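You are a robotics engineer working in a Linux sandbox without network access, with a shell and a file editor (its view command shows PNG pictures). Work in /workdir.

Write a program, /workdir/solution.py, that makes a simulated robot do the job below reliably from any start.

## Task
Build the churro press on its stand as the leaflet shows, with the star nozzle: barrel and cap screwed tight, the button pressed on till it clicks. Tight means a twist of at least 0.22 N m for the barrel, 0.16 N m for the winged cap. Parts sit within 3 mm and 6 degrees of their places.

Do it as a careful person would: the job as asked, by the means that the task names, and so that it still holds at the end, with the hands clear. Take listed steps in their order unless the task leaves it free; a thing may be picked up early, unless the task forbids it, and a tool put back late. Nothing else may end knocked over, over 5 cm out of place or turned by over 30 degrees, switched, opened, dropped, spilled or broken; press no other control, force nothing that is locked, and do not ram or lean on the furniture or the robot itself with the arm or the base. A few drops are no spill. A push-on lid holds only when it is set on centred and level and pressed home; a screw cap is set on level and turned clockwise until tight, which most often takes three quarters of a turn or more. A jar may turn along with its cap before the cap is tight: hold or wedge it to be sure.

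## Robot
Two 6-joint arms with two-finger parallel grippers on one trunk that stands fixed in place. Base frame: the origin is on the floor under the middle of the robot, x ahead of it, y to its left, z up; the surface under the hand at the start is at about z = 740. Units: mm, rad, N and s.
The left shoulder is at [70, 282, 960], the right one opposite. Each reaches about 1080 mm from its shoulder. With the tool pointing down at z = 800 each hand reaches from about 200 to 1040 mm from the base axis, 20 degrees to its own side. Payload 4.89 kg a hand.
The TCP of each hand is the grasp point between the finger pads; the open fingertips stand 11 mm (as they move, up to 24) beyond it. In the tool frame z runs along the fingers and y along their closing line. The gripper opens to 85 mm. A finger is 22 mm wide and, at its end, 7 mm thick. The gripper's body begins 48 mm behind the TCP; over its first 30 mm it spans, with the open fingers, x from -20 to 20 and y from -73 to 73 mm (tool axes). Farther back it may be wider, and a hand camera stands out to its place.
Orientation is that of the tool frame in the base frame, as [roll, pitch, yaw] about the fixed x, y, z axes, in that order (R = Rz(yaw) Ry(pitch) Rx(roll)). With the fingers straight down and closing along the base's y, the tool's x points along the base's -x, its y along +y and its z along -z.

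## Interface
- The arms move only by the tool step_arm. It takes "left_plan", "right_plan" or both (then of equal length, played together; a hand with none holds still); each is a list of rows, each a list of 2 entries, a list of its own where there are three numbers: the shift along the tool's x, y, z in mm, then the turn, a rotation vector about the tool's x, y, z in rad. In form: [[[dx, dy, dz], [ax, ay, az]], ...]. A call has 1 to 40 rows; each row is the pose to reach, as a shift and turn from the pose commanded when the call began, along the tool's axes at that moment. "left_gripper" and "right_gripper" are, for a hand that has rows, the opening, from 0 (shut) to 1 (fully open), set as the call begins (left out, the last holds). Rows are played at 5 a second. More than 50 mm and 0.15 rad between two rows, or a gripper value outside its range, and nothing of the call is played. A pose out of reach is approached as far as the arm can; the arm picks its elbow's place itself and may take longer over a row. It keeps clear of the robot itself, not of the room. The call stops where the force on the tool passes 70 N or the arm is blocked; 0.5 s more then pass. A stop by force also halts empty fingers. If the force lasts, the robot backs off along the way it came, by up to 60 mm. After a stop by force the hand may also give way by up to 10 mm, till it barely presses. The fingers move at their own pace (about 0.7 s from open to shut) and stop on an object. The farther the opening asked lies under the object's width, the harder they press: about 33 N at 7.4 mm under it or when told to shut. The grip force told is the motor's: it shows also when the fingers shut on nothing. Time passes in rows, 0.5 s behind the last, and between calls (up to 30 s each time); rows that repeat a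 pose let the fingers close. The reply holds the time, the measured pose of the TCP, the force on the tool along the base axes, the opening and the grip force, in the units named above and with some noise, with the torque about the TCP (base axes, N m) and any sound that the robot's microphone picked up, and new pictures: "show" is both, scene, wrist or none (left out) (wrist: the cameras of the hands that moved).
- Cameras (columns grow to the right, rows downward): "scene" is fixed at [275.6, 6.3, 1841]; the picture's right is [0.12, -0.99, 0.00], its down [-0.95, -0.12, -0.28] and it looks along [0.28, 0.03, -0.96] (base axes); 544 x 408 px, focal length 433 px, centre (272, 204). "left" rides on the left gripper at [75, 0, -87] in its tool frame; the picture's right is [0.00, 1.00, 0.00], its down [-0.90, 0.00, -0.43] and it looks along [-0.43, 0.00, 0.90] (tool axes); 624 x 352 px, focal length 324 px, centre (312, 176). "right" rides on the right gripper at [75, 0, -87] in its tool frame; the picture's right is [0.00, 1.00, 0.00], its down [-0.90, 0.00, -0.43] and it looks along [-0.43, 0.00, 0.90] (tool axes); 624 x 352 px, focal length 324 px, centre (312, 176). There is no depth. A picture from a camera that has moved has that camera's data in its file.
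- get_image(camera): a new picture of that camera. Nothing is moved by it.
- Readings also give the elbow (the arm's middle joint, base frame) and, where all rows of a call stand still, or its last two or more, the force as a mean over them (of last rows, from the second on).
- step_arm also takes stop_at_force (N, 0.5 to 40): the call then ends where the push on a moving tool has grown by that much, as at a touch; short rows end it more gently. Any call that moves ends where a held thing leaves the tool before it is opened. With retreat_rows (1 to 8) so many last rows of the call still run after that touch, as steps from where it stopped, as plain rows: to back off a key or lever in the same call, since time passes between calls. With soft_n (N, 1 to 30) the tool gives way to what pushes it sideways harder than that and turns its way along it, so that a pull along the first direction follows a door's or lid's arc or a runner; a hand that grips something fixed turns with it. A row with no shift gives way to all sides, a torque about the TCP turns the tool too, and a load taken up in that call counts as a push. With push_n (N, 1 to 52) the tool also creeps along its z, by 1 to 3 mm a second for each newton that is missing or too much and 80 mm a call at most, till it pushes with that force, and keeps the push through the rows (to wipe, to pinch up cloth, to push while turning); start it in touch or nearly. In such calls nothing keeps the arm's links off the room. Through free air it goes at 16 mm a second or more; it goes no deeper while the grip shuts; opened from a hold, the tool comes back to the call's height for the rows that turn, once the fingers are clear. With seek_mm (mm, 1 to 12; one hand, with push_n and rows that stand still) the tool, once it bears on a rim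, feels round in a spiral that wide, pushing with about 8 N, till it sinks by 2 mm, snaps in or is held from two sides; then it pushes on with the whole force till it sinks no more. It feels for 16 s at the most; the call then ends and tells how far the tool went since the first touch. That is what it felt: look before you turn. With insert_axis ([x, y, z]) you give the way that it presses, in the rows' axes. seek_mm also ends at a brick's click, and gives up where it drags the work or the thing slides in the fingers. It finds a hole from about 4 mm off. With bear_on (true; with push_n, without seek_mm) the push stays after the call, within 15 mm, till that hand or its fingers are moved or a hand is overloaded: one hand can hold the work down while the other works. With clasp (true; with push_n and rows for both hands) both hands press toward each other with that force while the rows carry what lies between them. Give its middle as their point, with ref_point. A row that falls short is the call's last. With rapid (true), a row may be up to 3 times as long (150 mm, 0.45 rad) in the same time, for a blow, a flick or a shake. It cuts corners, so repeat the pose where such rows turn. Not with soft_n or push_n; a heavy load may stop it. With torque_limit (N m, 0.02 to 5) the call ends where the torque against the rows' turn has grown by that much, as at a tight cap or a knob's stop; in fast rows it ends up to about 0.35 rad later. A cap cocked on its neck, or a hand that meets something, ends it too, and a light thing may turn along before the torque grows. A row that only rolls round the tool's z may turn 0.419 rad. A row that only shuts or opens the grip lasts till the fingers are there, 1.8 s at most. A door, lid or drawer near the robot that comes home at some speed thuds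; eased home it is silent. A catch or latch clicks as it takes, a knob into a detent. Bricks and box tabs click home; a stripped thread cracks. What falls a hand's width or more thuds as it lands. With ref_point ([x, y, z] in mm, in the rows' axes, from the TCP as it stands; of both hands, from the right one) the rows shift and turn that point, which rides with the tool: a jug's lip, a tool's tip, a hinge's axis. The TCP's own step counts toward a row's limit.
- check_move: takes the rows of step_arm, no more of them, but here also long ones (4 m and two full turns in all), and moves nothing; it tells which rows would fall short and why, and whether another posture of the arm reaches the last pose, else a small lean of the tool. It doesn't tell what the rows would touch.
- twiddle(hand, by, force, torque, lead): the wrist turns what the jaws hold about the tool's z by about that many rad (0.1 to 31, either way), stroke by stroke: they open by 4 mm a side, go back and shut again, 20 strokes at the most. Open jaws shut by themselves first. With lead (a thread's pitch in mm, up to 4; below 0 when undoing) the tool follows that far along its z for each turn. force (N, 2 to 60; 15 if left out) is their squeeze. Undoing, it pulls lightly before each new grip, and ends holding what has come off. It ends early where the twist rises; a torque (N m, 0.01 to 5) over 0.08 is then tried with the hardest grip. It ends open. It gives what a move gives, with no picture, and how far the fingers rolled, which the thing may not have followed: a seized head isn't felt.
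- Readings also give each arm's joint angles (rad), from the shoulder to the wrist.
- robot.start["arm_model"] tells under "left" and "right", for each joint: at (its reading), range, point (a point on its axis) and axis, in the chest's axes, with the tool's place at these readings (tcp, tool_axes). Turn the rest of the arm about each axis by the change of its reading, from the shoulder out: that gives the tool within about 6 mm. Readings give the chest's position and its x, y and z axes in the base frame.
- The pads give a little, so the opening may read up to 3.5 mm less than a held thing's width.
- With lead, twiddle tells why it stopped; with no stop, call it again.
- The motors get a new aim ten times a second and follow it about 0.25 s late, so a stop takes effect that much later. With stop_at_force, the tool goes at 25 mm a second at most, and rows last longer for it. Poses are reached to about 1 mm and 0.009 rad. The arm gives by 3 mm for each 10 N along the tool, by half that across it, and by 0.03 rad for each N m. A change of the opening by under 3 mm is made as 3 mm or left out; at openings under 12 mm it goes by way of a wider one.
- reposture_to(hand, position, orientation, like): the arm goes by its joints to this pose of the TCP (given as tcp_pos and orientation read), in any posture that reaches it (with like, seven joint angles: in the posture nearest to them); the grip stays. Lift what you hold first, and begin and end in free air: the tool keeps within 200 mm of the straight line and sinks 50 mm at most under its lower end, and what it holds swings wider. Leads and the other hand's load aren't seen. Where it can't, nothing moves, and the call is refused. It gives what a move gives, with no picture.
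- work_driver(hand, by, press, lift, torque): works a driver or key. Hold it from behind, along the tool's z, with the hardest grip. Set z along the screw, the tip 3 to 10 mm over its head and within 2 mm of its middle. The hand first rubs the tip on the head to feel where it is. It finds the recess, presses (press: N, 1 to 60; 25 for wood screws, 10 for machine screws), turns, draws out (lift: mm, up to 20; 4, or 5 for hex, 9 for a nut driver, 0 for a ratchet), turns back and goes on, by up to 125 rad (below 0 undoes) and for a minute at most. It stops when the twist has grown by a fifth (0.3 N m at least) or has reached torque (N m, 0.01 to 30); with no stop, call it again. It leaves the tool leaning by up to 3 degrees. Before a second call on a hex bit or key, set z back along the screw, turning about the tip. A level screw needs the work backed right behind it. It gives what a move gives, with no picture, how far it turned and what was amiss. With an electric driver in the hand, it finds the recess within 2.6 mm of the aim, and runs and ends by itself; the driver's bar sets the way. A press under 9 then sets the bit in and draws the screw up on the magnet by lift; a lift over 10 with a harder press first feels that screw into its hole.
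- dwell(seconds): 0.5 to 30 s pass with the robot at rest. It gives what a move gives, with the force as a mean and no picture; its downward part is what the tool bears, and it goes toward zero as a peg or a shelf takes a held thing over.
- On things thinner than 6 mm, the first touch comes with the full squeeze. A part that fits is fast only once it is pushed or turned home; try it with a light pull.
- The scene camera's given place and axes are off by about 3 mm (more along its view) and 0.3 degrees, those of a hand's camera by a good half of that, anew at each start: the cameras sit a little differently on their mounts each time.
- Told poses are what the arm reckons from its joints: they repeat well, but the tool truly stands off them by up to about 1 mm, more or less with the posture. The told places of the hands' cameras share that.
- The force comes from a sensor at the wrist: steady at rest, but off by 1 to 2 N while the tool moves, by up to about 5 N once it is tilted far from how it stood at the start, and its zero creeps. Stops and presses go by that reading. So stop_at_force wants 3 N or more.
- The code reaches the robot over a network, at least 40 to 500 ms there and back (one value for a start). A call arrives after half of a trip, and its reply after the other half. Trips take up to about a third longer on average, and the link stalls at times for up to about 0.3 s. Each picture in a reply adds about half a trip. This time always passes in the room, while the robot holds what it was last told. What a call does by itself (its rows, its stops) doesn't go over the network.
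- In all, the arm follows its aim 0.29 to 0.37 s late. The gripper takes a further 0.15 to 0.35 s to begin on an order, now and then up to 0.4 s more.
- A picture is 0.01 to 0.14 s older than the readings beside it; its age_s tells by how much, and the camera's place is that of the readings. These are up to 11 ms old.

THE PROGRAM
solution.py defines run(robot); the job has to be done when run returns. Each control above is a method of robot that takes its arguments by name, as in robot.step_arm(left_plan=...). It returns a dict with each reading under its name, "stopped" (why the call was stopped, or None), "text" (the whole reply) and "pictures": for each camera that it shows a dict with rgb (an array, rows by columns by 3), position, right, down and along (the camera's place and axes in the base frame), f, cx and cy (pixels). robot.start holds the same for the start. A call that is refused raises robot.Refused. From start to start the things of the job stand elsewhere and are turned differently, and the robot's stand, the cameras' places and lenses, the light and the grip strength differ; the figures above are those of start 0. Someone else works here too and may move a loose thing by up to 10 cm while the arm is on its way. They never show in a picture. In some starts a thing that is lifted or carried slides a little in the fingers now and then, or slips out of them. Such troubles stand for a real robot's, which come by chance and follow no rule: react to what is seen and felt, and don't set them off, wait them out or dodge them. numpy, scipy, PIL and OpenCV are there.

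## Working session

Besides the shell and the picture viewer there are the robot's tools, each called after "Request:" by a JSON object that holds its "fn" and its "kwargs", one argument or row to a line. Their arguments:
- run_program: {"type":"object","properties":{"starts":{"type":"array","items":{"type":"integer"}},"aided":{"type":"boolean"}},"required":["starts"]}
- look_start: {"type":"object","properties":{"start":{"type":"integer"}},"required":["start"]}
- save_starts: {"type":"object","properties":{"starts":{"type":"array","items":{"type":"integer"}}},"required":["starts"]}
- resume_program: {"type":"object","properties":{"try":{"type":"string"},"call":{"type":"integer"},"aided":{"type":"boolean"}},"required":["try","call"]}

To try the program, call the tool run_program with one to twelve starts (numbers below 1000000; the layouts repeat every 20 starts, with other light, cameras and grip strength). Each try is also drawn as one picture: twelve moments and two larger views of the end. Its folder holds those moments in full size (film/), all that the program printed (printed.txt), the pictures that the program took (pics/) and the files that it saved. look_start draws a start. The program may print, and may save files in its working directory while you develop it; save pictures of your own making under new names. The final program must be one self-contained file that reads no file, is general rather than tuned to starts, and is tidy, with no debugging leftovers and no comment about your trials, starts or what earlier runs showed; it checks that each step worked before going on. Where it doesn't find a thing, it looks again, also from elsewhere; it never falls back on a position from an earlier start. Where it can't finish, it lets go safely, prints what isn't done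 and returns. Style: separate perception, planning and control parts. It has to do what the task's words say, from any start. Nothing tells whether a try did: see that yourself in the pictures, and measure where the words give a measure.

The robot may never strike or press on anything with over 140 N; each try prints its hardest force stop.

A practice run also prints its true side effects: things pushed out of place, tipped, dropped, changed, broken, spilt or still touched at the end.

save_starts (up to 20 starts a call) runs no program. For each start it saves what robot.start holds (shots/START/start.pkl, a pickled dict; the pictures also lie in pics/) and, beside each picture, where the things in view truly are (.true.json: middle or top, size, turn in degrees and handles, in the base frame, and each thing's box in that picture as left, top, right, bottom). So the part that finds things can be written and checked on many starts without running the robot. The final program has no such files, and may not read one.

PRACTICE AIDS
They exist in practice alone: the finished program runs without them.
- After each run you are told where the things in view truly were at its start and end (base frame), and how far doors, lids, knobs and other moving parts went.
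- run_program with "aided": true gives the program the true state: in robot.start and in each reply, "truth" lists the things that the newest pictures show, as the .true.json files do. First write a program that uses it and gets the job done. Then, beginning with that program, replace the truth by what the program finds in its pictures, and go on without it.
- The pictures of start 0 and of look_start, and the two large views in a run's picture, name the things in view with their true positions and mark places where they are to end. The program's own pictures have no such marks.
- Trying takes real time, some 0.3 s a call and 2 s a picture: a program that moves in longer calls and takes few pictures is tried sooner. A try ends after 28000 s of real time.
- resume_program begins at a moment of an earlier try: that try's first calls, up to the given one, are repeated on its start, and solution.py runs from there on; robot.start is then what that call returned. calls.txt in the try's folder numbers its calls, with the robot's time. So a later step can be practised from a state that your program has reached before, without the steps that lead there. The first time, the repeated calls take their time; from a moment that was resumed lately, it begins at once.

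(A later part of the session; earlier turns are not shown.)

```bash
cd /workdir && cat src/p2b_find.py src/p2c_scene.py
```

```text
RESTING = (30, 30, 0.5, 0.005, 0.005, 1.0)
PROPPED = (30, 30, 10, 0.3, 0.3, 1.0)
JITTER = (1.0, 1.0, 0.5, 0.005, 0.005, 0.02)
UPRIGHT_BONUS = 0.015


def paint_match(part, pose, view, shown):
    """The share of the shown skin that has its proper colour, each colour counting alike."""
    pixels, colours = view.project(place(pose, part.skin[shown])), part.skin_colours[shown]
    return np.mean([view.at(view.masks[c], pixels[colours == c]).mean() for c in set(colours)] or [0])


def agreement(part, pose, view, others=()):
    """How well one view bears out a pose, from 0 to about 0.7, and how much of the part it shows."""
    facing = ~part.hides(part.skin, place(inverse(pose), view.eye))
    shown = facing & view.shows(place(pose, part.skin), others)
    share = shown.sum() / max(facing.sum(), 1)
    trace = Trace(part, pose, view, others) if share > 0.15 else None
    if trace is None or len(trace.points) <= 5:
        return 0.0, 0.0
    return trace.match(pose, 1.2)[3].mean() * min(1.0, 0.15 + 1.1 * paint_match(part, pose, view, shown)), share


def joint_agreement(part, pose, views, others):
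    """The agreement over several views, each of which may be slightly off."""
    total = weight = 0.0
    for view in views:
        own = fit(part, pose, [view], JITTER, others, (3, 1.5)) if len(views) > 1 else pose
        score, share = agreement(part, own, view, others)
        total, weight = total + score * share ** 2, weight + share ** 2
    return total / (weight + 0.2)


def patches(part, view, others, table):
    """Outlines of the patches on a plain ground or on the press that have the part's colour and size."""
    colour, size = part.solids[0].colour, np.ptp(part.key_corners, axis=0).max()
    free = view.clear.copy()
    for other, pose in others:
        for solid in other.solids:
            if solid.colour == colour or other is LEAFLET:
                view.blot(free, place(pose, solid.corners), 2)
    mask = free * view.masks["bright" if colour == "white" else colour]
    cleanings = (cv2.MORPH_CLOSE, cv2.MORPH_OPEN) if part in (PLUNGER, BUTTON) else (cv2.MORPH_CLOSE,)
    masks = [cv2.morphologyEx(mask, cleaning, np.ones((3, 3))) for cleaning in cleanings]
    for contour in (c for m in masks for c in cv2.findContours(m, cv2.RETR_EXTERNAL, cv2.CHAIN_APPROX_NONE)[0]):
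        middle, sides, _ = cv2.minAreaRect(contour)
        if len(contour) > 10 and on_table(view.on_level(np.array(middle), table)):
            levels = floors(part, view, np.array(middle), others, table)
            lengths = [max(sides) * place(view.back, view.on_level(np.array(middle), z))[2] / view.f for z in levels]
            rim = contour[:, 0] + 6 * unit(contour[:, 0] - np.array(middle))
            if (0.4 * size < max(lengths) and min(lengths) < 1.5 * size + 25
                    and (len(levels) > 1 or view.at(view.masks["plain"], rim).mean() > 0.3)):
                yield cv2.convexHull(contour.astype(np.float32)), levels


def on_table(point):
    return 150 < point[0] < 1300 and abs(point[1]) < 750


def floors(part, view, pixel, others, table):
    """The heights at which a part that shows at a pixel could rest: on the table or on a thing."""
    levels = [table]
    for other, pose in others:
        for solid in other.solids if other not in (LEAFLET, PLUNGER) else ():
            top = place(pose, solid.corners)[:, 2].max()
            near = solid.distance(place(inverse(pose), view.on_level(pixel, top))) < part.radius
            if near and top < view.eye[2] - 60 and min(abs(top - level) for level in levels) > 4:
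                levels.append(top)
    return levels


def suggestions(part, view, patch, levels, leans):
    """Poses in which the part would look like the patch, each with a rough score."""
    key, pixel, area = part.solids[0].corners.mean(0), np.array(cv2.minAreaRect(patch)[0]), cv2.contourArea(patch)
    for rest, level, lean in product(part.rests, levels, leans):
        period = part.period if abs(rest[2, 2]) > 0.99 else 2 * np.pi
        count = max(1, int(np.ceil(period * min(part.radius, 200) / 14)))
        ranked = []
        for yaw in np.arange(count) * period / count:
            pose = part.resting(lean @ turn(Z * yaw) @ rest, level)
            seen = place(pose, key)
            pose[:3, 3] += view.on_level(pixel, seen[2]) - seen
            corners = part.key_corners
            if part is BARREL:
                corners = corners[~part.hides(corners, place(inverse(pose), view.eye))]
            if len(corners) < 3 or (part is LEAFLET and pose[0, 2] > -0.5):
                continue
            hull = view.hull(place(pose, corners))
            own, miss = cv2.contourArea(hull), pixel - cv2.minAreaRect(hull)[0]
            if not 0.25 * own < area < 2.5 * own:
                continue
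            pose[:3, 3] += view.on_level(pixel + miss, seen[2]) - view.on_level(pixel, seen[2])
            hull += miss.astype(np.float32)
            common = cv2.intersectConvexConvex(hull, patch)[0]
            shown = view.at(view.clear, view.project(place(pose, part.skin))) > 0
            ranked.append((common / (own + area - common) * paint_match(part, pose, view, shown), pose))
        yield from sorted(ranked, key=lambda pair: -pair[0])[:1 if count < 12 else 4]


def plausibility(part, pose, others, table):
    """1 for a pose that touches the table or a thing; less for one that floats or cuts into them."""
    points, middle = place(pose, np.vstack([part.corners, part.skin])), place(pose, part.middle)
    gaps = [other.distance(place(inverse(where), points)).min() for other, where in others
            if np.linalg.norm(place(where, other.middle) - middle) < part.radius + other.radius]
    return 1 / (1 + (min([points[:, 2].min() - table, *gaps]) / 6) ** 2)


def alike(part, a, b, distance=6.0):
    """Whether two poses of a part are about the same."""
    twist = abs(wrap(yaw_of(inverse(a) @ b), part.period)) if part.period else 0.0
    return (np.linalg.norm(place(a, part.middle) - place(b, part.middle)) < distance
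            and a[:3, 2] @ b[:3, 2] > np.cos(10 * DEG) and twist < 10 * DEG)


def best_spin(part, pose, views, others):
    """The pose, turned about its z until the part's edges match best."""
    def match(spun):
        return sum(trace.match(spun, 1.5)[3].sum() for trace in traces)

    traces = traces_of(part, pose, views, others)
    return max((pose @ turn(Z * spin) for spin in np.arange(-0.5, 0.5, 1 / 40) * part.period), key=match)


def settle(part, pose, views, others, slack=RESTING, scope=15):
    """The fit of a part that lies about as the pose says."""
    turning = 0.15 * (part.period > 0 or abs(pose[2, 2]) < 0.9)
    freedoms = np.diag([scope, scope, 0, 0, 0, turning])[[0, 1, 5]]
    pose = vote(part, pose, views, others, freedoms)
    if slack is PROPPED:
        pose = fit(part, pose, views, slack, others, (4, 4, 3, 3))
    pose = fit(part, pose, views, slack, others)
    if part is STAND:  # its outline tells nothing of how it is turned
        pose = fit(part, best_spin(part, pose, views, others), views, slack, others)
    return pose


def search(part, views, others, table, guesses=(), tries=12, least=0.15, propped=False):
    """The pose of a part that the views bear out best, and its agreement.

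    The part is taken to rest on something level or, if it may be `propped`, to lean any way.
    """
    slack, leans = RESTING, [np.eye(4)]
    if propped:
        slack = PROPPED
        leans += [turn(place(turn(Z * k * np.pi / 4), X * tilt * DEG)) for tilt in (20, 42) for k in range(8)]
    leads = [(score * plausibility(part, pose, others, table) ** 0.3, pose, view)
             for view in views for patch, levels in patches(part, view, others, table)
             for score, pose in suggestions(part, view, patch, levels, leans) if score > 0.25]
    poses, tried = [settle(part, guess, views, others, slack) for guess in guesses], []
    for _, pose, view in sorted(leads, key=lambda lead: -lead[0]):
        if len(tried) < tries and not any(alike(part, pose, p) for p in tried):
            tried.append(pose)
            pose = settle(part, pose, [view], others, slack)
            if agreement(part, pose, view, others)[0] > least and not any(alike(part, pose, p, 2) for p in poses):
                poses.append(fit(part, pose, views, slack, others, (4, 3, 2, 1.5)) if len(views) > 1 else pose)

    def merit(pair):
        return pair[1] * plausibility(part, pair[0], others, table) + UPRIGHT_BONUS * pair[0][2, 2]

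    return max(((pose, joint_agreement(part, pose, views, others)) for pose in poses), key=merit, default=(None, 0.0))


def like(pose, earlier, period):
    """The pose, spun by whole periods (by any angle, for period 0) to be nearest to an earlier one."""
    if pose[:3, 2] @ earlier[:3, 2] < 0.95:
        return pose
    spin = yaw_of(inverse(pose) @ earlier)
    return pose @ turn(Z * (spin - (wrap(spin, period) if period else 0)))


class Scene:
    """Where each thing was last seen, and which parts the press has so far."""
    SEARCH_ORDER = (LEAFLET, STAND, STAR, ROUND_NOZZLE, SQUARE_NOZZLE, CAP, RING, HANDLE, BARREL, PLUNGER, BUTTON, SEAL)
    SEEN = 0.2  # the least agreement that counts as a sighting

    def __init__(self):
        self.table = TABLE_GUESS
        self.poses, self.built = {}, [STAND]
        self.fallen = set()  # the parts that may lie any way

    def things(self, *but):
        return [(part, pose) for part, pose in self.poses.items() if part not in but]

    def missing(self):
        return [part for part in self.SEARCH_ORDER if part not in self.poses]

    def riders(self, stand):
        """The parts that are built on the stand, were it in this pose."""
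        return [(part, stand @ inverse(self.poses[STAND]) @ self.poses[part]) for part in self.built[1:]]

    def note(self, part, pose):
        """Record a pose. What is built on the stand goes along with it."""
        if part in self.poses:
            pose = like(pose, self.poses[part], part.period)
            self.poses.update(self.riders(pose) if part is STAND else ())
        self.poses[part] = pose

    def find(self, part, views):
        """Look for a part anywhere in the views."""
        if part is STAND:
            return self.find_stand(views)
        others, guesses = self.things(part), [self.grounded(part, self.poses[part])] if part in self.poses else []
        pose, score = search(part, views, others, self.table, guesses)
        if part in self.fallen:
            leaning = search(part, views, others, self.table, guesses, tries=24, propped=True)
            pose, score = leaning if leaning[1] > score + 0.05 else (pose, score)
        if score < self.SEEN:
            return False
        self.note(part, pose)
        if part is SEAL and SEAL_REST not in self.poses and self.find_rest(views):
            self.find(SEAL, views)
        return True

    def grounded(self, part, pose):
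        """The pose, set right on the table if it is nearly there."""
        on_table = part.resting(pose, self.table)
        return on_table if abs(on_table[2, 3] - pose[2, 3]) < 4 else pose

    def find_stand(self, views):
        """Look for the stand, much of which is hidden once parts are built on it."""
        others, known = self.things(*self.built), self.poses.get(STAND)
        pose, _ = search(STAND, views, others, self.table, [] if known is None else [known], least=0.05)
        if pose is None:
            return False
        others += self.riders(pose)
        pose = settle(STAND, pose, views, others)
        if joint_agreement(STAND, pose, views, others) < self.SEEN:
            return False
        self.note(STAND, pose)
        if known is None or not alike(STAND, pose, known):
            self.read_lettering(views)
        return True

    def take_stock(self, views):
        """Look for everything whose place isn't known."""
        for part in self.missing():
            self.find(part, views)

    def find_rest(self, views):
        """Look for the wooden rest under the seal."""
        guesses = [upright([*self.poses[SEAL][:2, 3], self.table], yaw) for yaw in np.arange(12) * 15 * DEG]
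        pose, score = search(SEAL_REST, views, self.things(SEAL), self.table, guesses, tries=0)
        if score > self.SEEN / 2:
            self.poses[SEAL_REST] = pose
        return SEAL_REST in self.poses

    def read_lettering(self, views):
        """Turn the stand's frame so that its x runs along the white lettering on it."""
        strip = np.array(list(product(np.arange(-24, 25, 2), np.arange(-60, -49, 2), [16.1])))

        def brightness(pose):
            points = place(pose, strip)
            greys = [v.at(v.light, v.project(points))[v.shows(points, self.things())] for v in views]
            return np.concatenate([*greys, [0]]).mean()

        self.poses[STAND] = max((self.poses[STAND] @ turn(Z * k * STAND.period) for k in range(6)), key=brightness)

    def axis(self, part):
        """The middle of the top of a part of the press, without its height."""
        return place(self.poses[part], Z * part.height)[:2]

    def seat(self, part, on=None):
        """Where a part belongs. Cap and handle lie along the lettering, as in the leaflet."""
        base, guide = self.poses[STAND], self.poses[CAP if part is HANDLE else STAND]
        return upright([*self.axis(on or GOES_ON[part]), base[2, 3] + SEAT[part]], yaw_of(guide))

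    def top(self):
        """The height of the press so far."""
        return self.poses[STAND][2, 3] + max(SEAT[part] + part.height for part in self.built)

    def measure_press(self, view):
        """Measure closely where the stand is, and then what of the press shows on top."""
        for part in (STAND, *(part for part in self.built[1:] if part in GOES_ON.values() or part in KEYED)):
            others = self.things(part)
            slack = (10, 10, 2.0, 0.002, 0.002, 0.2) if part is STAND else (3, 3, 0.02, 3e-4, 3e-4, 0.1)
            pose = settle(part, self.poses[part], [view], others, slack, 10 if part is STAND else 2)
            if agreement(part, pose, view, others)[0] > self.SEEN:
                self.note(part, pose)
            elif part is STAND:
                return False
        return True

    def measure_on_press(self, part, view, heights):
        """Look for a part that was set on the press, at about one of these heights over its seat."""
        others, seat = self.things(part), self.seat(part)
        spin = turn(Z * (yaw_of(self.poses[part]) - yaw_of(seat)))
        freedoms = np.diag([4, 4, 0, 0, 0, 0.15 * (part.period > 0)])[[0, 1, 5]]
        starts = [vote(part, raised(seat, height) @ spin, [view], others, freedoms) for height in heights]
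        poses = [fit(part, start, [view], (3, 3, 2, 0.03, 0.03, 0.3), others) for start in starts]
        pose, score = max(((p, agreement(part, p, view, others)[0]) for p in poses), key=lambda pair: pair[1])
        if score > self.SEEN:
            self.poses[part] = pose
        return score > self.SEEN

    def sits(self, part, pose, height):
        """Whether a pose has the part upright on its axis, and at most so high over its seat."""
        offset = pose[:3, 3] - self.seat(part)[:3, 3]
        return np.hypot(offset[0], offset[1]) < 2.5 and -3 < offset[2] < height and tilt_of(pose) < 5 * DEG


def measure_in_hand(part, in_hand, view, others):
    """The pose of a held part in the tool frame, or None if it isn't about where it was.

    Its depth and tilt, which a picture tells less well, stay as given unless it has plainly slid.
    """
    axes, pose = view.tool[:3, :3], view.tool @ in_hand
    lever = np.cross(axes[:, 1], place(pose, part.middle) - view.tool[:3, 3] - 12 * axes[:, 2])
    level = unit(np.cross(axes[:, 1], Z))
    slides = [np.r_[4 * level, 0, 0, 0], np.r_[9 * np.cross(level, axes[:, 1]), 0, 0, 0]]
    turns = [0.12 * np.r_[lever, axes[:, 1]]] + [np.r_[0, 0, 0, 0.2 * pose[:3, 2]]] * (part.period > 0)
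    starts = [pose] + [vote(part, pose, [view], others, [*slides, turning], 24) for turning in turns]
    poses = [fit(part, start, [view], (3, 1, 3, 0.01, 0.05, 0.03), others, axes=axes) for start in starts]
    found, score = max(((p, agreement(part, p, view, others)[0]) for p in poses), key=lambda pair: pair[1])
    if score < Scene.SEEN:
        return None
    pose, ends = like(pose, found, 0), np.outer([0, part.height], Z)
    lift = np.abs((found[2, :3] - pose[2, :3]) @ part.corners.T).max()
    if np.linalg.norm(place(found, ends) - place(pose, ends), axis=1).max() + lift < 1.4 + part.radius / 50:
        found = fit(part, pose, [view], (0.5, 0.5, 0.01, 1e-4, 1e-4, 0.03), others, axes=axes)
    return inverse(view.tool) @ found
```

```bash
cd /workdir && cat src/p3a_kin.py src/p4_control.py dev/log.py dev/st.py dev/show.py dev/sub.py
```

```text
# ======================================================================================
# Planning: reach, clearance, paths and grasps
# ======================================================================================

class Kinematics:
    """Closed-form model of one arm in its working posture: elbow up, wrist pointing outward."""
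    TWIST_LIMIT = 168 * DEG
    STRETCH_MARGIN = 10.0

    def __init__(self, model, chest):
        point, axis = np.array(model["point"]) + chest, np.array(model["axis"])

        def span(a, b):
            return np.linalg.norm(np.cross(point[b] - point[a], axis[1]))

        self.base = point[0]
        self.upper, self.fore = span(1, 3), span(3, 4)
        self.side_offset = (point[6] - point[0]) @ axis[1]
        self.wrist_offset = abs((point[6] - point[5]) @ axis[5])
        self.tool_length = abs((np.array(model["tcp"]) + chest - point[5]) @ axis[6])

    def wrist(self, position, approach):
        """The wrist's middle, the normal of the arm's plane and the wrist's outward axis."""
        middle = position - self.tool_length * approach
        out = middle - self.base
        radius = np.maximum(np.hypot(out[..., 0], out[..., 1]), abs(self.side_offset) + 1)
        azimuth = np.arctan2(out[..., 1], out[..., 0]) - np.arcsin(self.side_offset / radius)
        normal = np.stack([-np.sin(azimuth), np.cos(azimuth), np.zeros_like(azimuth)], -1)
        return middle, normal, unit(np.cross(approach, normal))

    def twist(self, poses):
        """Angle of the last joint, anticlockwise from behind the tool; 0 with the camera inward."""
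        _, _, outward = self.wrist(poses[..., :3, 3], poses[..., :3, 2])
        return np.arctan2((outward * poses[..., :3, 1]).sum(-1) * -1, -(outward * poses[..., :3, 0]).sum(-1))

    def pose(self, position, approach, twist):
        _, _, outward = self.wrist(position, approach)
        ahead = np.cos(twist) * outward + np.sin(twist) * np.cross(outward, approach)
        return frame(position, np.cross(ahead, approach), approach)

    def joints(self, poses):
        """Places of the elbow and the three wrist joints, and whether each pose is in reach."""
        approach = poses[:, :3, 2]
        third, normal, outward = self.wrist(poses[:, :3, 3], approach)
        second = third - self.wrist_offset * outward
        first = second - self.side_offset * normal
        stretch = np.linalg.norm(first - self.base, axis=1)
        along = unit(first - self.base)
        foot = (self.upper ** 2 - self.fore ** 2 + stretch ** 2) / (2 * stretch)
        rise = np.sqrt(np.maximum(self.upper ** 2 - foot ** 2, 0))
        elbow = self.base + along * foot[:, None] + np.cross(along, normal) * rise[:, None]
        ahead = (np.cross(normal, Z) * (first - self.base)).sum(1)
        reached = ((stretch < self.upper + self.fore - self.STRETCH_MARGIN) & (ahead > 120)
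                   & (np.abs((approach * normal).sum(1)) < 0.92) & (np.abs(self.twist(poses)) < self.TWIST_LIMIT))
        return (elbow, first, second, third), reached

    def reaches(self, *poses):
        return self.joints(np.array(poses))[1].all()

    def blend(self, start, end, share):
        """A pose on the straight way from start to end that keeps the last joint in its range."""
        mix = start * (1 - share) + end * share
        return self.pose(mix[:3, 3], unit(mix[:3, 2]), self.twist(start) * (1 - share) + self.twist(end) * share)

    def between(self, start, end, step, angle_step):
        """Poses from after start to end, no farther apart than the steps."""
        swing = np.arccos(np.clip(start[:3, 2] @ end[:3, 2], -1, 1))
        count = int(np.ceil(max(np.linalg.norm(end[:3, 3] - start[:3, 3]) / step, swing / angle_step, 1e-6)))
        while True:
            poses = [self.blend(start, end, share) for share in np.arange(count + 1) / count]
            cosine = min((np.trace(a[:3, :3].T @ b[:3, :3]) - 1) / 2 for a, b in zip(poses, poses[1:]))
            excess = np.arccos(np.clip(cosine, -1, 1)) / angle_step
            if excess <= 1:
                return poses[1:]
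            count = int(count * excess) + 1


# ======================================================================================
# Control: one arm with its gripper and camera
# ======================================================================================

class Mishap(Exception):
    """A step went otherwise than planned."""


class Arm:
    """Moves one hand through poses of the base frame, and keeps its latest readings."""
    ROWS = 20
    GIVE = 0.4  # mm by which the arm gives for each newton of a push
    SLOP = np.repeat([0.6, 0.005], 3)  # by how much a pose is reached otherwise than commanded

    def __init__(self, robot, side):
        self.robot, self.side = robot, side
        self.kinematics = Kinematics(robot.start["arm_model"][side], np.array(robot.start["chest position"]))
        self.read(robot.start)
        self.aim = self.pose
        self.pictures = [robot.start["pictures"][side]]
        self.mount = told_mount(self.pictures[0], self.pose)
        self.held_width = None
        self.heard = ""

    def read(self, reply):
        self.reply, self.gap = reply, reply[f"{self.side}_finger_gap"]
        self.pose = shift(reply[f"{self.side}_tcp_pos"])
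        self.pose[:3, :3] = Rotation.from_euler("xyz", reply[f"{self.side}_orientation"]).as_matrix()
        self.bearing = reply[f"{self.side}_wrist_force"][2]
        self.twisting = reply[f"{self.side}_wrist_torque"][2]

    def play(self, poses, gap=None, **options):
        """Play poses as rows. Returns why they were cut short, or None."""
        if gap is not None:
            options[f"{self.side}_gripper"] = gap / FULL_GAP
        for first in range(0, len(poses), self.ROWS):
            batch = np.array(poses[first:first + self.ROWS])
            options[f"{self.side}_plan"] = [[row[:3, 3].tolist(), rotvec_of(row).tolist()] for row in inverse(self.aim) @ batch]
            try:
                self.read(self.robot.step_arm(**options))
            except self.robot.Refused as refusal:
                raise Mishap(f"a move was refused: {refusal}") from None
            lag = np.r_[batch[-1, :3, 3] - self.pose[:3, 3], rotvec_of(batch[-1] @ inverse(self.pose))]
            self.aim = nudged(self.pose, np.clip(lag, -self.SLOP, self.SLOP), self.pose[:3, 3])
            stop = self.reply["stopped"]
            self.heard += self.reply["text"].partition("heard")[2]
            if self.held_width and ("left the tool" in (stop or "") or self.gap < self.held_width / 2):
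                self.held_width = None
                raise Mishap("it slipped out of the fingers")
            if stop:
                return stop
        return None

    def rows(self, goals, step):
        poses = [self.aim]
        for goal in goals:
            poses += self.kinematics.between(poses[-1], goal, step, 0.14)
        return poses[1:]

    def move(self, *goals, step=30.0, gap=None):
        """Go straight from goal to goal through free air."""
        stop = self.play(self.rows(goals, step), gap)
        if stop or np.linalg.norm(self.pose[:3, 3] - goals[-1][:3, 3]) > 8:
            raise Mishap(f"the arm didn't get where it was sent: {stop or 'it fell short'}")

    def touch(self, goal, force=4.0, step=2.0):
        """Go slowly towards a goal. Returns whether something was met on the way."""
        return self.play(self.rows([goal], step), stop_at_force=force) is not None

    def push(self, force, seek=None):
        """Push straight down and ease off; with seek, feel round that far for an opening first."""
        options = {"seek_mm": seek, "insert_axis": (-self.aim[2, :3]).tolist()} if seek else {}
        self.play([self.aim] * 8, push_n=force, **options)
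        self.play([raised(self.aim, self.GIVE * max(self.bearing, 0))] * 2)

    def screw(self, axis, angle, step, **options):
        """Turn clockwise about an upright axis. Returns how far the hand turned."""
        start, count = self.pose, int(np.ceil(abs(angle) / step))
        twist = self.kinematics.twist(start)
        self.play([nudged(self.aim, np.r_[0, 0, 0, -Z * angle * (k + 1) / count], axis) for k in range(count)], **options)
        return twist - self.kinematics.twist(self.pose)

    def shut(self, width):
        """Close on something of about this width."""
        self.play([self.aim] * 6, gap=0.0)
        if not width - 4.5 < self.gap < width + 2.5:
            raise Mishap(f"the fingers closed to {self.gap:.0f} mm instead of {width:.0f}")
        self.held_width = width

    def open(self, gap):
        self.held_width = None
        self.play([self.aim] * 4, gap=gap)

    def wait(self, seconds):
        self.read(self.robot.dwell(seconds=seconds))

    def steady_twisting(self):
        """The torque about the upright, as the mean of a few readings at rest."""
        readings = []
        for _ in range(4):
            self.wait(0.5)
            readings.append(self.twisting)
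        return np.mean(readings)

    def picture(self):
        self.play([self.aim], show="wrist")
        return self.reply["pictures"][self.side]

    def look(self):
        picture = self.picture()
        return View(picture, self.mount, self.pose, self.gap)

    def calibrate(self):
        """Measure the camera's true place on the open fingers. Returns whether they were made out."""
        self.pictures.append(self.picture())
        mount, match = true_mount(self.pictures, self.mount)
        if match > 0.45:
            self.mount = mount
        return match > 0.45


# ---- dev logging
import time as _time, pickle as _pickle, traceback as _tb
np.set_printoptions(precision=1, suppress=True, linewidth=200)
NAMES = {'churro press stand': STAND, 'nozzle ring': RING, 'star nozzle': STAR, 'white seal': SEAL, 'barrel': BARREL, 'plunger': PLUNGER,
         'winged cap': CAP, 'wooden handle': HANDLE, 'black button': BUTTON, 'seal rest': SEAL_REST, 'round nozzle': ROUND_NOZZLE, 'square nozzle': SQUARE_NOZZLE}
G = dict(n=0, pics=0, truth={}, job=None, t=0, shots=[], moved={})
_print = print; G['log'] = []
def print(*a): G['log'].append(' '.join(map(str, a)))
def _say(*a): print(f"[{G['n']} p{G['pics']} t{G['t']:.0f}]", *a)
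def _err(part, pose):
    t = G['truth'].get(part)
    if not t: return ''
    return f"err{place(pose, part.middle) - t['centre']} tilt{np.degrees(tilt_of(pose)):.0f}/{t['tilt']}"
class _Robot:
    def __init__(s, r): s.r = r; s.start = r.start; s.Refused = r.Refused
    def __getattr__(s, k):
        f = getattr(s.r, k)
        def call(**kw):
            if G['n'] > 700: raise RuntimeError('too many calls')
            o = f(**kw); G['n'] += 1; G['t'] = o.get('t', G['t'])
            if o.get('pictures'):
                G['pics'] += 1
                job = G['job']
                for t in o.get('truth') or []:
                    p = NAMES.get(t['name'])
                    if not p: continue
                    old = G['truth'].get(p)
                    if old and p is not G.get('part') and p not in job.scene.built[1:] and np.linalg.norm(np.subtract(old['centre'], t['centre'])) > 4: _say('  OTHER MOVED', p.name, old['centre'], t['centre'])
                    G['truth'][p] = t
            x = o['text'].partition('heard')[2].split('\n')[0]
            st = (o['stopped'] or '').split(';')[0]
            if x or (st and 'as was asked' not in st and 'amount asked' not in st) or 'seek_mm' in kw:
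                _say('  !', st, x, ' | '.join(l for l in o['text'].split('\n') if 'first touch' in l)[-30:] if 'seek_mm' in kw else '')
            return o
        return call
def _wrap(cls, name, after):
    f = getattr(cls, name) if isinstance(cls, type) else globals()[name]
    def g(*a, **k):
        t0 = _time.process_time(); r = f(*a, **k); G['dt'] = _time.process_time() - t0
        after(r, *a, **k); return r
    if isinstance(cls, type): setattr(cls, name, g)
    else: globals()[name] = g
def _keep(kind, part, views, **kw):
    G['shots'].append(dict(kind=kind, part=part.name, n=G['n'], pics=[v.number for v in views], truth=G['truth'].get(part), **kw))
_look = Arm.look
def _look2(s):
    v = _look(s); v.number = G['pics']
    G.setdefault('views', {})[v.number] = dict(pic={**s.reply['pictures'][s.side], 'rgb': cv2.imencode('.png', s.reply['pictures'][s.side]['rgb'])[1]}, mount=s.mount, tool=s.pose, gap=s.gap,
        things={p.name: q for p, q in G['job'].scene.poses.items()}, built=[p.name for p in G['job'].scene.built], truth=s.reply.get('truth'), table=G['job'].scene.table,
        part=G['part'].name if G.get('part') else None, in_hand=G['job'].in_hand if G['job'].plan else None)
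    return v
Arm.look = _look2
def _sc(s, part, view, held=()): return agreement(part, s.poses[part], view, [*s.things(part), *held])[0] if part in s.poses else -1
_wrap(Scene, 'find', lambda r, s, part, views: len(views) == 1 and _say(' find', part.name, r, f"{_sc(s, part, views[0]):.2f}", _err(part, s.poses[part]) if r else '', f"{G['dt']:.1f}s"))
_wrap(Scene, 'take_stock', lambda r, s, views: _say('stock missing', [p.name for p in s.missing()], 'rest' if SEAL_REST in s.poses else 'NOREST', f"{G['dt']:.1f}s",
      [(p.name, _err(p, q)) for p, q in s.poses.items() if p in G['truth'] and np.linalg.norm(place(q, p.middle) - G['truth'][p]['centre']) > 6],
      'standyaw', round(np.degrees(yaw_of(s.poses[STAND]))) if STAND in s.poses else None, G['truth'].get(STAND, {}).get('yaw')))
_wrap(Scene, 'measure_press', lambda r, s, view: _say(' base', r, f"{_sc(s, STAND, view):.2f} {_err(STAND, s.poses[STAND])}", *[f"| {p.name[-6:]} {_sc(s, p, view):.2f} {s.poses[p][:2, 3] - s.poses[STAND][:2, 3]}" for p in s.built[1:] if p not in (STAR, SEAL)]))
_wrap(Scene, 'measure_on_press', lambda r, s, part, view, h: _say(' seated', part.name, r, f"{_sc(s, part, view):.2f}", s.poses[part][:3, 3] - s.seat(part)[:3, 3] if r else '', _err(part, s.poses[part]) if r else ''))
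def _ih(r, part, in_hand, view, others):
    if r is None: return _say(' hand NONE')
    d = r @ inverse(in_hand)
    _say(' hand' if abs(r[2, 3] - in_hand[2, 3]) < 0.3 and np.abs(rotvec_of(d)[:2]).max() < 0.004 else ' hand SLID', f"{agreement(part, view.tool @ r, view, others)[0]:.2f}", 'd', r[:3, 3] - in_hand[:3, 3], np.degrees(rotvec_of(d)), _err(part, view.tool @ r))
_wrap(None, 'measure_in_hand', _ih)
_wrap(Planner, 'transfer', lambda r, s, part, *a, **k: _say(' plan', r and (r.side, r.into_press, 'lean%.0f' % np.degrees(np.arccos(-(s.scene.poses[part] @ r.grasp)[2, 2].clip(-1, 1))), r.goal[:3, 3]), f"{G['dt']:.1f}s"))
_wrap(Arm, 'shut', lambda r, s, w: _say(' shut', s.gap, s.reply[s.side + '_grasp_force']))
_wrap(Arm, 'touch', lambda r, s, goal, **k: G['job'].plan and _say(' touch', r, 'h%.1f' % G['job'].height() if G['job'].plan.into_press else 'z%.1f' % (s.pose @ G['job'].in_hand)[2, 3], np.array(s.reply[s.side + '_wrist_force'])))
_wrap(Arm, 'screw', lambda r, s, axis, angle, step, **k: angle > 0 and _say(' screw %.2f/%.2f' % (r, angle), 'M', s.twisting, 'h%.1f' % G['job'].height(), np.array(s.reply[s.side + '_wrist_force']), 'STOP' if s.reply['stopped'] else ''))
_wrap(Arm, 'push', lambda r, s, *a, **k: G['job'].plan and _say(' push', a, k, s.bearing, 'h%.1f' % G['job'].height()))
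_wrap(Arm, 'calibrate', lambda r, s: r or _say('CALIBRATION FAILED', s.side))
_work = Job.work
def _work2(s, part, *a): G['part'] = part; _say('==', part.name); return _work(s, part, *a)
Job.work = _work2
_init = Job.__init__
def _init2(s, robot): G['job'] = s; _init(s, robot)
Job.__init__ = _init2
_run = run
def run(robot):
    try: _run(_Robot(robot))
    except Exception: print(_tb.format_exc()); G['exc'] = _tb.format_exc().strip().split('\n')[-1]
    _pickle.dump(G.get('views'), open('views.pkl', 'wb'))
    _say('END', 'built', len(G['job'].scene.built), 'cpu %.0f' % _time.process_time(), G.get('exc', ''))
    with open('log.txt', 'w') as f: f.write('\n'.join(G['log']) + '\n')
    _print('\n'.join(l[:110] for l in G['log'] if not l.startswith(('[', 'Traceback', 'The churro')) or 'END' in l)[-400:])
# st.py RUNGLOB : notable events
import sys,glob,re
for d in sorted(glob.glob(f'/workdir/runs/{sys.argv[1]}*'),key=lambda d:(d.split('/')[-1][:3],int(d.split('start')[-1]))):
    try: L=open(d+'/log.txt').read().split('\n')
    except FileNotFoundError: continue
    ev=[];part=''
    for l in L:
        m=re.match(r'\[(\d+) p(\d+) t(\d+)\] +(.*)',l)
        if m:
            p,b=m[2],m[4]
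            if b.startswith('=='): part=b[3:].split()[-1]
            elif 'OTHER' in b: ev.append(f'{part}@p{p}:'+b[:70])
            elif b.startswith('hand SLID'):
                v=re.findall(r'\[([^\]]*)\]',b); ev.append(f"{part}@p{p}:slid({','.join(v[0].split())};{','.join(v[1].split())})")
            elif b.startswith('hand NONE'): ev.append(f'{part}@p{p}:handNONE')
            elif b.startswith('push') and 'seek' in b: ev.append(f'{part}@p{p}:seek')
            elif b.startswith('find') and 'False' in b: ev.append(f'{part}@p{p}:notfound')
            elif b.startswith('seated') and 'False' in b: ev.append(f'{part}@p{p}:notseated')
            elif b.startswith('stock') and ('missing []' not in b or 'err' in b): ev.append(b[:110])
            elif b.startswith('!') and 'snap' not in b and 'first touch' not in b and 'sank' not in b: ev.append(f'{part}@p{p}:'+b[:90])
            elif b.startswith('END'): ev.append(f't{m[3]} {b}')
        elif l and not l.startswith('The churro'): ev.append(f'"{l[:80]}"')
    out=[]
    for e in ev:
        if not out or re.sub(r'@p\d+','',out[-1])!=re.sub(r'@p\d+','',e): out.append(e)
    print(d.split('/')[-1],' | '.join(out if len(out)<16 else out[:13]+['...']+out[-2:]))
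# show.py RUN:n RUN:n ... (a bare n keeps the run)
exec(open('/workdir/dev/rv.py').read())
ims=[]
for a in sys.argv[1:]:
    if ':' in a: run,a=a.split(':'); V=load(run)
    n=int(a); v,T,e=view(V,n); im=draw(v,list(T.items())); cv2.putText(im,f'{run} {n}',(5,345),0,.6,(0,255,255),2); ims.append(im)
sheet(ims,2 if len(ims)>1 else 1)
def sub(f,a,b,n=1):
    f='/workdir/'+f if not f.startswith('/') else f
    s=open(f).read(); assert s.count(a)>=1,(f,a); open(f,'w').write(s.replace(a,b) if n==0 else s.replace(a,b,n))
def between(f,a,b,new):
    f='/workdir/'+f if not f.startswith('/') else f
    s=open(f).read(); i=s.index(a); j=s.index(b,i+1) if b else len(s); open(f,'w').write(s[:i]+new+s[j:])
P1,P2A,P2B,P2C,P3A,P3B,P4,P5,LOG='src/p1_shapes.py','src/p2a_view.py','src/p2b_find.py','src/p2c_scene.py','src/p3a_kin.py','src/p3b_plan.py','src/p4_control.py','src/p5_job.py','dev/log.py'
```

Request:
{"fn": "run_program", "kwargs": {
  "starts": [1,2,3,4,5,6],
  "aided": true
}}

```text
start 1: the program ran to its end; ended at 764 s after 356 calls; force stops 0; side effects: none; picture: runs/027_start1/film.png
truly, at the start (base frame, mm): churro press stand middle [507.0, 128.0, 753.0], turned 154.0 degrees; nozzle ring middle [693.0, -64.0, 754.0], turned 78.0 degrees; star nozzle middle [669.0, 109.0, 745.0], turned -66.0 degrees; white seal middle [602.0, 294.0, 754.0], turned -55.0 degrees; plunger middle [463.0, -238.0, 837.0], turned 65.0 degrees; wooden handle middle [533.0, -401.0, 748.0], turned -175.0 degrees; barrel middle [585.0, -213.0, 764.0], turned -64.0 degrees; winged cap middle [446.0, -43.0, 749.0], turned 101.0 degrees; black button middle [607.0, -7.0, 748.0], turned -83.0 degrees; round nozzle middle [670.0, 210.0, 745.0], turned -90.0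 degrees; seal rest middle [602.0, 294.0, 746.0], turned -55.0 degrees; square nozzle middle [750.0, 255.0, 745.0], turned -90.0 degrees; leaflet middle [947.0, 365.0, 873.0], turned -79.0 degrees
truly, at the end (base frame, mm): churro press stand middle [507.0, 128.0, 753.0], turned 154.0 degrees; nozzle ring middle [507.0, 128.0, 770.0], turned 92.0 degrees; plunger middle [507.0, 128.0, 872.0], turned 102.0 degrees; wooden handle middle [507.0, 129.0, 951.0], turned 154.0 degrees; barrel middle [507.0, 128.0, 840.0], turned -6.0 degrees; winged cap middle [507.0, 128.0, 902.0], turned 154.0 degrees; black button middle [507.0, 128.0, 967.0], turned -65.0 degrees
wooden handle: it slipped out of the fingers
wooden handle: it slipped out of the fingers
[356 p69 t764] END built 9 cpu 41

start 2: the program ran to its end; ended at 821 s after 327 calls; force stops 0; side effects: none; picture: runs/027_start2/film.png
truly, at the start (base frame, mm): churro press stand middle [491.0, 169.0, 753.0], turned -101.0 degrees; nozzle ring middle [727.0, 77.0, 754.0], turned 65.0 degrees; star nozzle middle [662.0, 215.0, 745.0], turned -18.0 degrees; white seal middle [588.0, 453.0, 754.0], turned -119.0 degrees; plunger middle [752.0, -66.0, 837.0], turned 3.0 degrees; wooden handle middle [584.0, -237.0, 748.0], turned -32.0 degrees; barrel middle [450.0, -74.0, 764.0], turned 121.0 degrees; winged cap middle [647.0, -50.0, 749.0], turned -49.0 degrees; black button middle [475.0, -222.0, 748.0], turned 176.0 degrees; round nozzle middle [670.0, 310.0, 745.0], turned -90.0 degrees; seal rest middle [588.0, 453.0, 746.0], turned -119.0 degrees; square nozzle middle [750.0, 355.0, 745.0], turned -90.0 degrees; leaflet middle [950.0, 331.0, 873.0], turned -88.0 degrees
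truly, at the end (base frame, mm): churro press stand middle [491.0, 169.0, 753.0], turned -101.0 degrees; nozzle ring middle [491.0, 169.0, 770.0], turned 77.0 degrees; star nozzle middle [490.0, 169.0, 765.0], turned -31.0 degrees; white seal middle [490.0, 170.0, 772.0], turned -159.0 degrees; wooden handle middle [492.0, 170.0, 951.0], turned 75.0 degrees; barrel middle [491.0, 169.0, 840.0], turned 79.0 degrees; winged cap middle [491.0, 169.0, 902.0], turned 75.0 degrees; black button middle [491.0, 170.0, 967.0], turned -150.0 degrees; seal rest middle [588.0, 453.0, 746.0], turned -119.0 degrees
button: it slipped out of the fingers
[327 p64 t820] END built 9 cpu 38

start 3: the program ran to its end; ended at 801 s after 362 calls; force stops 0; side effects: none; picture: runs/027_start3/film.png
truly, at the start (base frame, mm): churro press stand middle [700.0, 70.0, 753.0], turned -90.0 degrees; nozzle ring middle [804.0, 205.0, 754.0], turned -152.0 degrees; star nozzle middle [506.0, 114.0, 745.0], turned -64.0 degrees; white seal middle [518.0, 349.0, 754.0], turned -130.0 degrees; plunger middle [637.0, -199.0, 837.0], turned 65.0 degrees; wooden handle middle [854.0, -16.0, 748.0], turned 86.0 degrees; barrel middle [556.0, -45.0, 764.0], turned 67.0 degrees; winged cap middle [674.0, -91.0, 749.0], turned 87.0 degrees; black button middle [592.0, -340.0, 748.0], turned 134.0 degrees; seal rest middle [518.0, 349.0, 746.0], turned -130.0 degrees; round nozzle middle [720.0, 260.0, 745.0], turned -90.0 degrees; square nozzle middle [800.0, 305.0, 745.0], turned -90.0 degrees
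truly, at the end (base frame, mm): churro press stand middle [700.0, 70.0, 753.0], turned -90.0 degrees; nozzle ring middle [700.0, 70.0, 770.0], turned -152.0 degrees; star nozzle middle [700.0, 70.0, 765.0], turned -65.0 degrees; white seal middle [699.0, 71.0, 772.0], turned -158.0 degrees; wooden handle middle [700.0, 70.0, 951.0], turned 86.0 degrees; barrel middle [700.0, 70.0, 840.0], turned 33.0 degrees; winged cap middle [700.0, 70.0, 902.0], turned 86.0 degrees; black button middle [700.0, 70.0, 967.0], turned 170.0 degrees; seal rest middle [518.0, 349.0, 746.0], turned -129.0 degrees
seal: it slipped out of the fingers
seal: no way was found to take it
plunger: no way was found for the hand
plunger: no way was found for the hand
plunger: no way was found for the hand
plunger: no way was found for the hand
[362 p71 t801] END built 9 cpu 42

start 4: the program ran to its end; ended at 1243 s after 583 calls; force stops 0; side effects: none; picture: runs/027_start4/film.png
truly, at the start (base frame, mm): churro press stand middle [834.0, 42.0, 753.0], turned -22.0 degrees; nozzle ring middle [543.0, 258.0, 754.0], turned -80.0 degrees; star nozzle middle [650.0, 232.0, 745.0], turned -80.0 degrees; white seal middle [680.0, 423.0, 754.0], turned -122.0 degrees; plunger middle [648.0, 129.0, 837.0], turned -106.0 degrees; wooden handle middle [726.0, -193.0, 748.0], turned -103.0 degrees; barrel middle [569.0, -195.0, 764.0], turned 105.0 degrees; winged cap middle [547.0, 25.0, 749.0], turned -21.0 degrees; black button middle [490.0, 164.0, 748.0], turned 112.0 degrees; round nozzle middle [670.0, 310.0, 745.0], turned -90.0 degrees; seal rest middle [680.0, 423.0, 746.0], turned -122.0 degrees; square nozzle middle [750.0, 355.0, 745.0], turned -90.0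 degrees; leaflet middle [930.0, 418.0, 873.0], turned -82.0 degrees
truly, at the end (base frame, mm): churro press stand middle [814.0, 62.0, 753.0], turned -22.0 degrees; nozzle ring middle [814.0, 62.0, 770.0], turned -84.0 degrees; plunger middle [814.0, 62.0, 872.0], turned -13.0 degrees; wooden handle middle [726.0, -193.0, 748.0], turned -103.0 degrees; barrel middle [814.0, 62.0, 840.0], turned 79.0 degrees; winged cap middle [536.0, 26.0, 749.0], turned -15.0 degrees; black button middle [490.0, 164.0, 748.0], turned 112.0 degrees
ger: the press isn't where it was
plunger: the press isn't where it was
plunger: the press isn't where it was
plunger: the press isn't where it was
plunger: the press isn't where it was
plunger: the press isn't where it was
plunger: the press isn't where it was
Stopped, because the winged cap couldn't be put in place. Not done: winged cap, wooden handle, button
[583 p145 t1243] END built 6 cpu 85

start 5: the program ran to its end; ended at 660 s after 307 calls; force stops 0; side effects: none; picture: runs/027_start5/film.png
truly, at the start (base frame, mm): churro press stand middle [650.0, 19.0, 753.0], turned -89.0 degrees; nozzle ring middle [581.0, 162.0, 754.0], turned 77.0 degrees; star nozzle middle [416.0, 122.0, 745.0], turned 123.0 degrees; white seal middle [617.0, 265.0, 754.0], turned -76.0 degrees; plunger middle [601.0, -144.0, 837.0], turned 142.0 degrees; wooden handle middle [436.0, -187.0, 748.0], turned -7.0 degrees; barrel middle [497.0, -79.0, 764.0], turned 124.0 degrees; winged cap middle [807.0, -73.0, 749.0], turned 47.0 degrees; black button middle [544.0, -250.0, 748.0], turned 47.0 degrees; round nozzle middle [720.0, 210.0, 745.0], turned -90.0 degrees; seal rest middle [617.0, 265.0, 746.0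], turned -76.0 degrees; square nozzle middle [800.0, 255.0, 745.0], turned -90.0 degrees; leaflet middle [1010.0, 257.0, 873.0], turned -93.0 degrees
truly, at the end (base frame, mm): churro press stand middle [650.0, 19.0, 753.0], turned -89.0 degrees; nozzle ring middle [650.0, 19.0, 770.0], turned 89.0 degrees; star nozzle middle [650.0, 19.0, 765.0], turned 119.0 degrees; white seal middle [649.0, 18.0, 772.0], turned -99.0 degrees; plunger middle [650.0, 18.0, 872.0], turned 151.0 degrees; wooden handle middle [650.0, 19.0, 951.0], turned 93.0 degrees; barrel middle [650.0, 19.0, 840.0], turned 65.0 degrees; winged cap middle [650.0, 19.0, 902.0], turned 93.0 degrees; black button middle [650.0, 18.0, 967.0], turned 70.0 degrees
[307 p60 t660] END built 9 cpu 32

start 6: the program ran to its end; ended at 1897 s after 633 calls; force stops 0; side effects: none; picture: runs/027_start6/film.png
truly, at the start (base frame, mm): churro press stand middle [725.0, 102.0, 753.0], turned -99.0 degrees; nozzle ring middle [590.0, 258.0, 754.0], turned -143.0 degrees; star nozzle middle [523.0, 379.0, 745.0], turned -95.0 degrees; white seal middle [627.0, 392.0, 754.0], turned -122.0 degrees; plunger middle [641.0, -25.0, 837.0], turned 132.0 degrees; wooden handle middle [878.0, -70.0, 748.0], turned 2.0 degrees; barrel middle [758.0, -267.0, 764.0], turned -22.0 degrees; winged cap middle [897.0, 48.0, 749.0], turned 9.0 degrees; black button middle [577.0, -6.0, 748.0], turned 115.0 degrees; seal rest middle [627.0, 392.0, 746.0], turned -122.0 degrees; round nozzle middle [720.0, 310.0, 745.0], turned -90.0 degrees; square nozzle middle [800.0, 355.0, 745.0], turned -90.0 degrees; leaflet middle [989.0, 431.0, 873.0], turned -92.0 degrees
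truly, at the end (base frame, mm): churro press stand middle [725.0, 102.0, 753.0], turned -99.0 degrees; nozzle ring middle [725.0, 102.0, 770.0], turned -159.0 degrees; star nozzle middle [726.0, 103.0, 765.0], turned -114.0 degrees; white seal middle [725.0, 103.0, 773.0], turned -146.0 degrees; plunger middle [641.0, -25.0, 837.0], turned 132.0 degrees; wooden handle middle [878.0, -70.0, 748.0], turned 2.0 degrees; barrel middle [758.0, -267.0, 764.0], turned -22.0 degrees; winged cap middle [897.0, 48.0, 749.0], turned 9.0 degrees; black button middle [577.0, -6.0, 748.0], turned 115.0 degrees
t doesn't lie still
barrel: it doesn't lie still
barrel: it doesn't lie still
barrel: it doesn't lie still
barrel: it doesn't lie still
barrel: it doesn't lie still
barrel: it doesn't lie still
barrel: it doesn't lie still
barrel: it doesn't lie still
Stopped, because the barrel couldn't be put in place. Not done: barrel, plunger, winged cap, wooden handle, bu
[633 p298 t1897] END built 4 cpu 231
```

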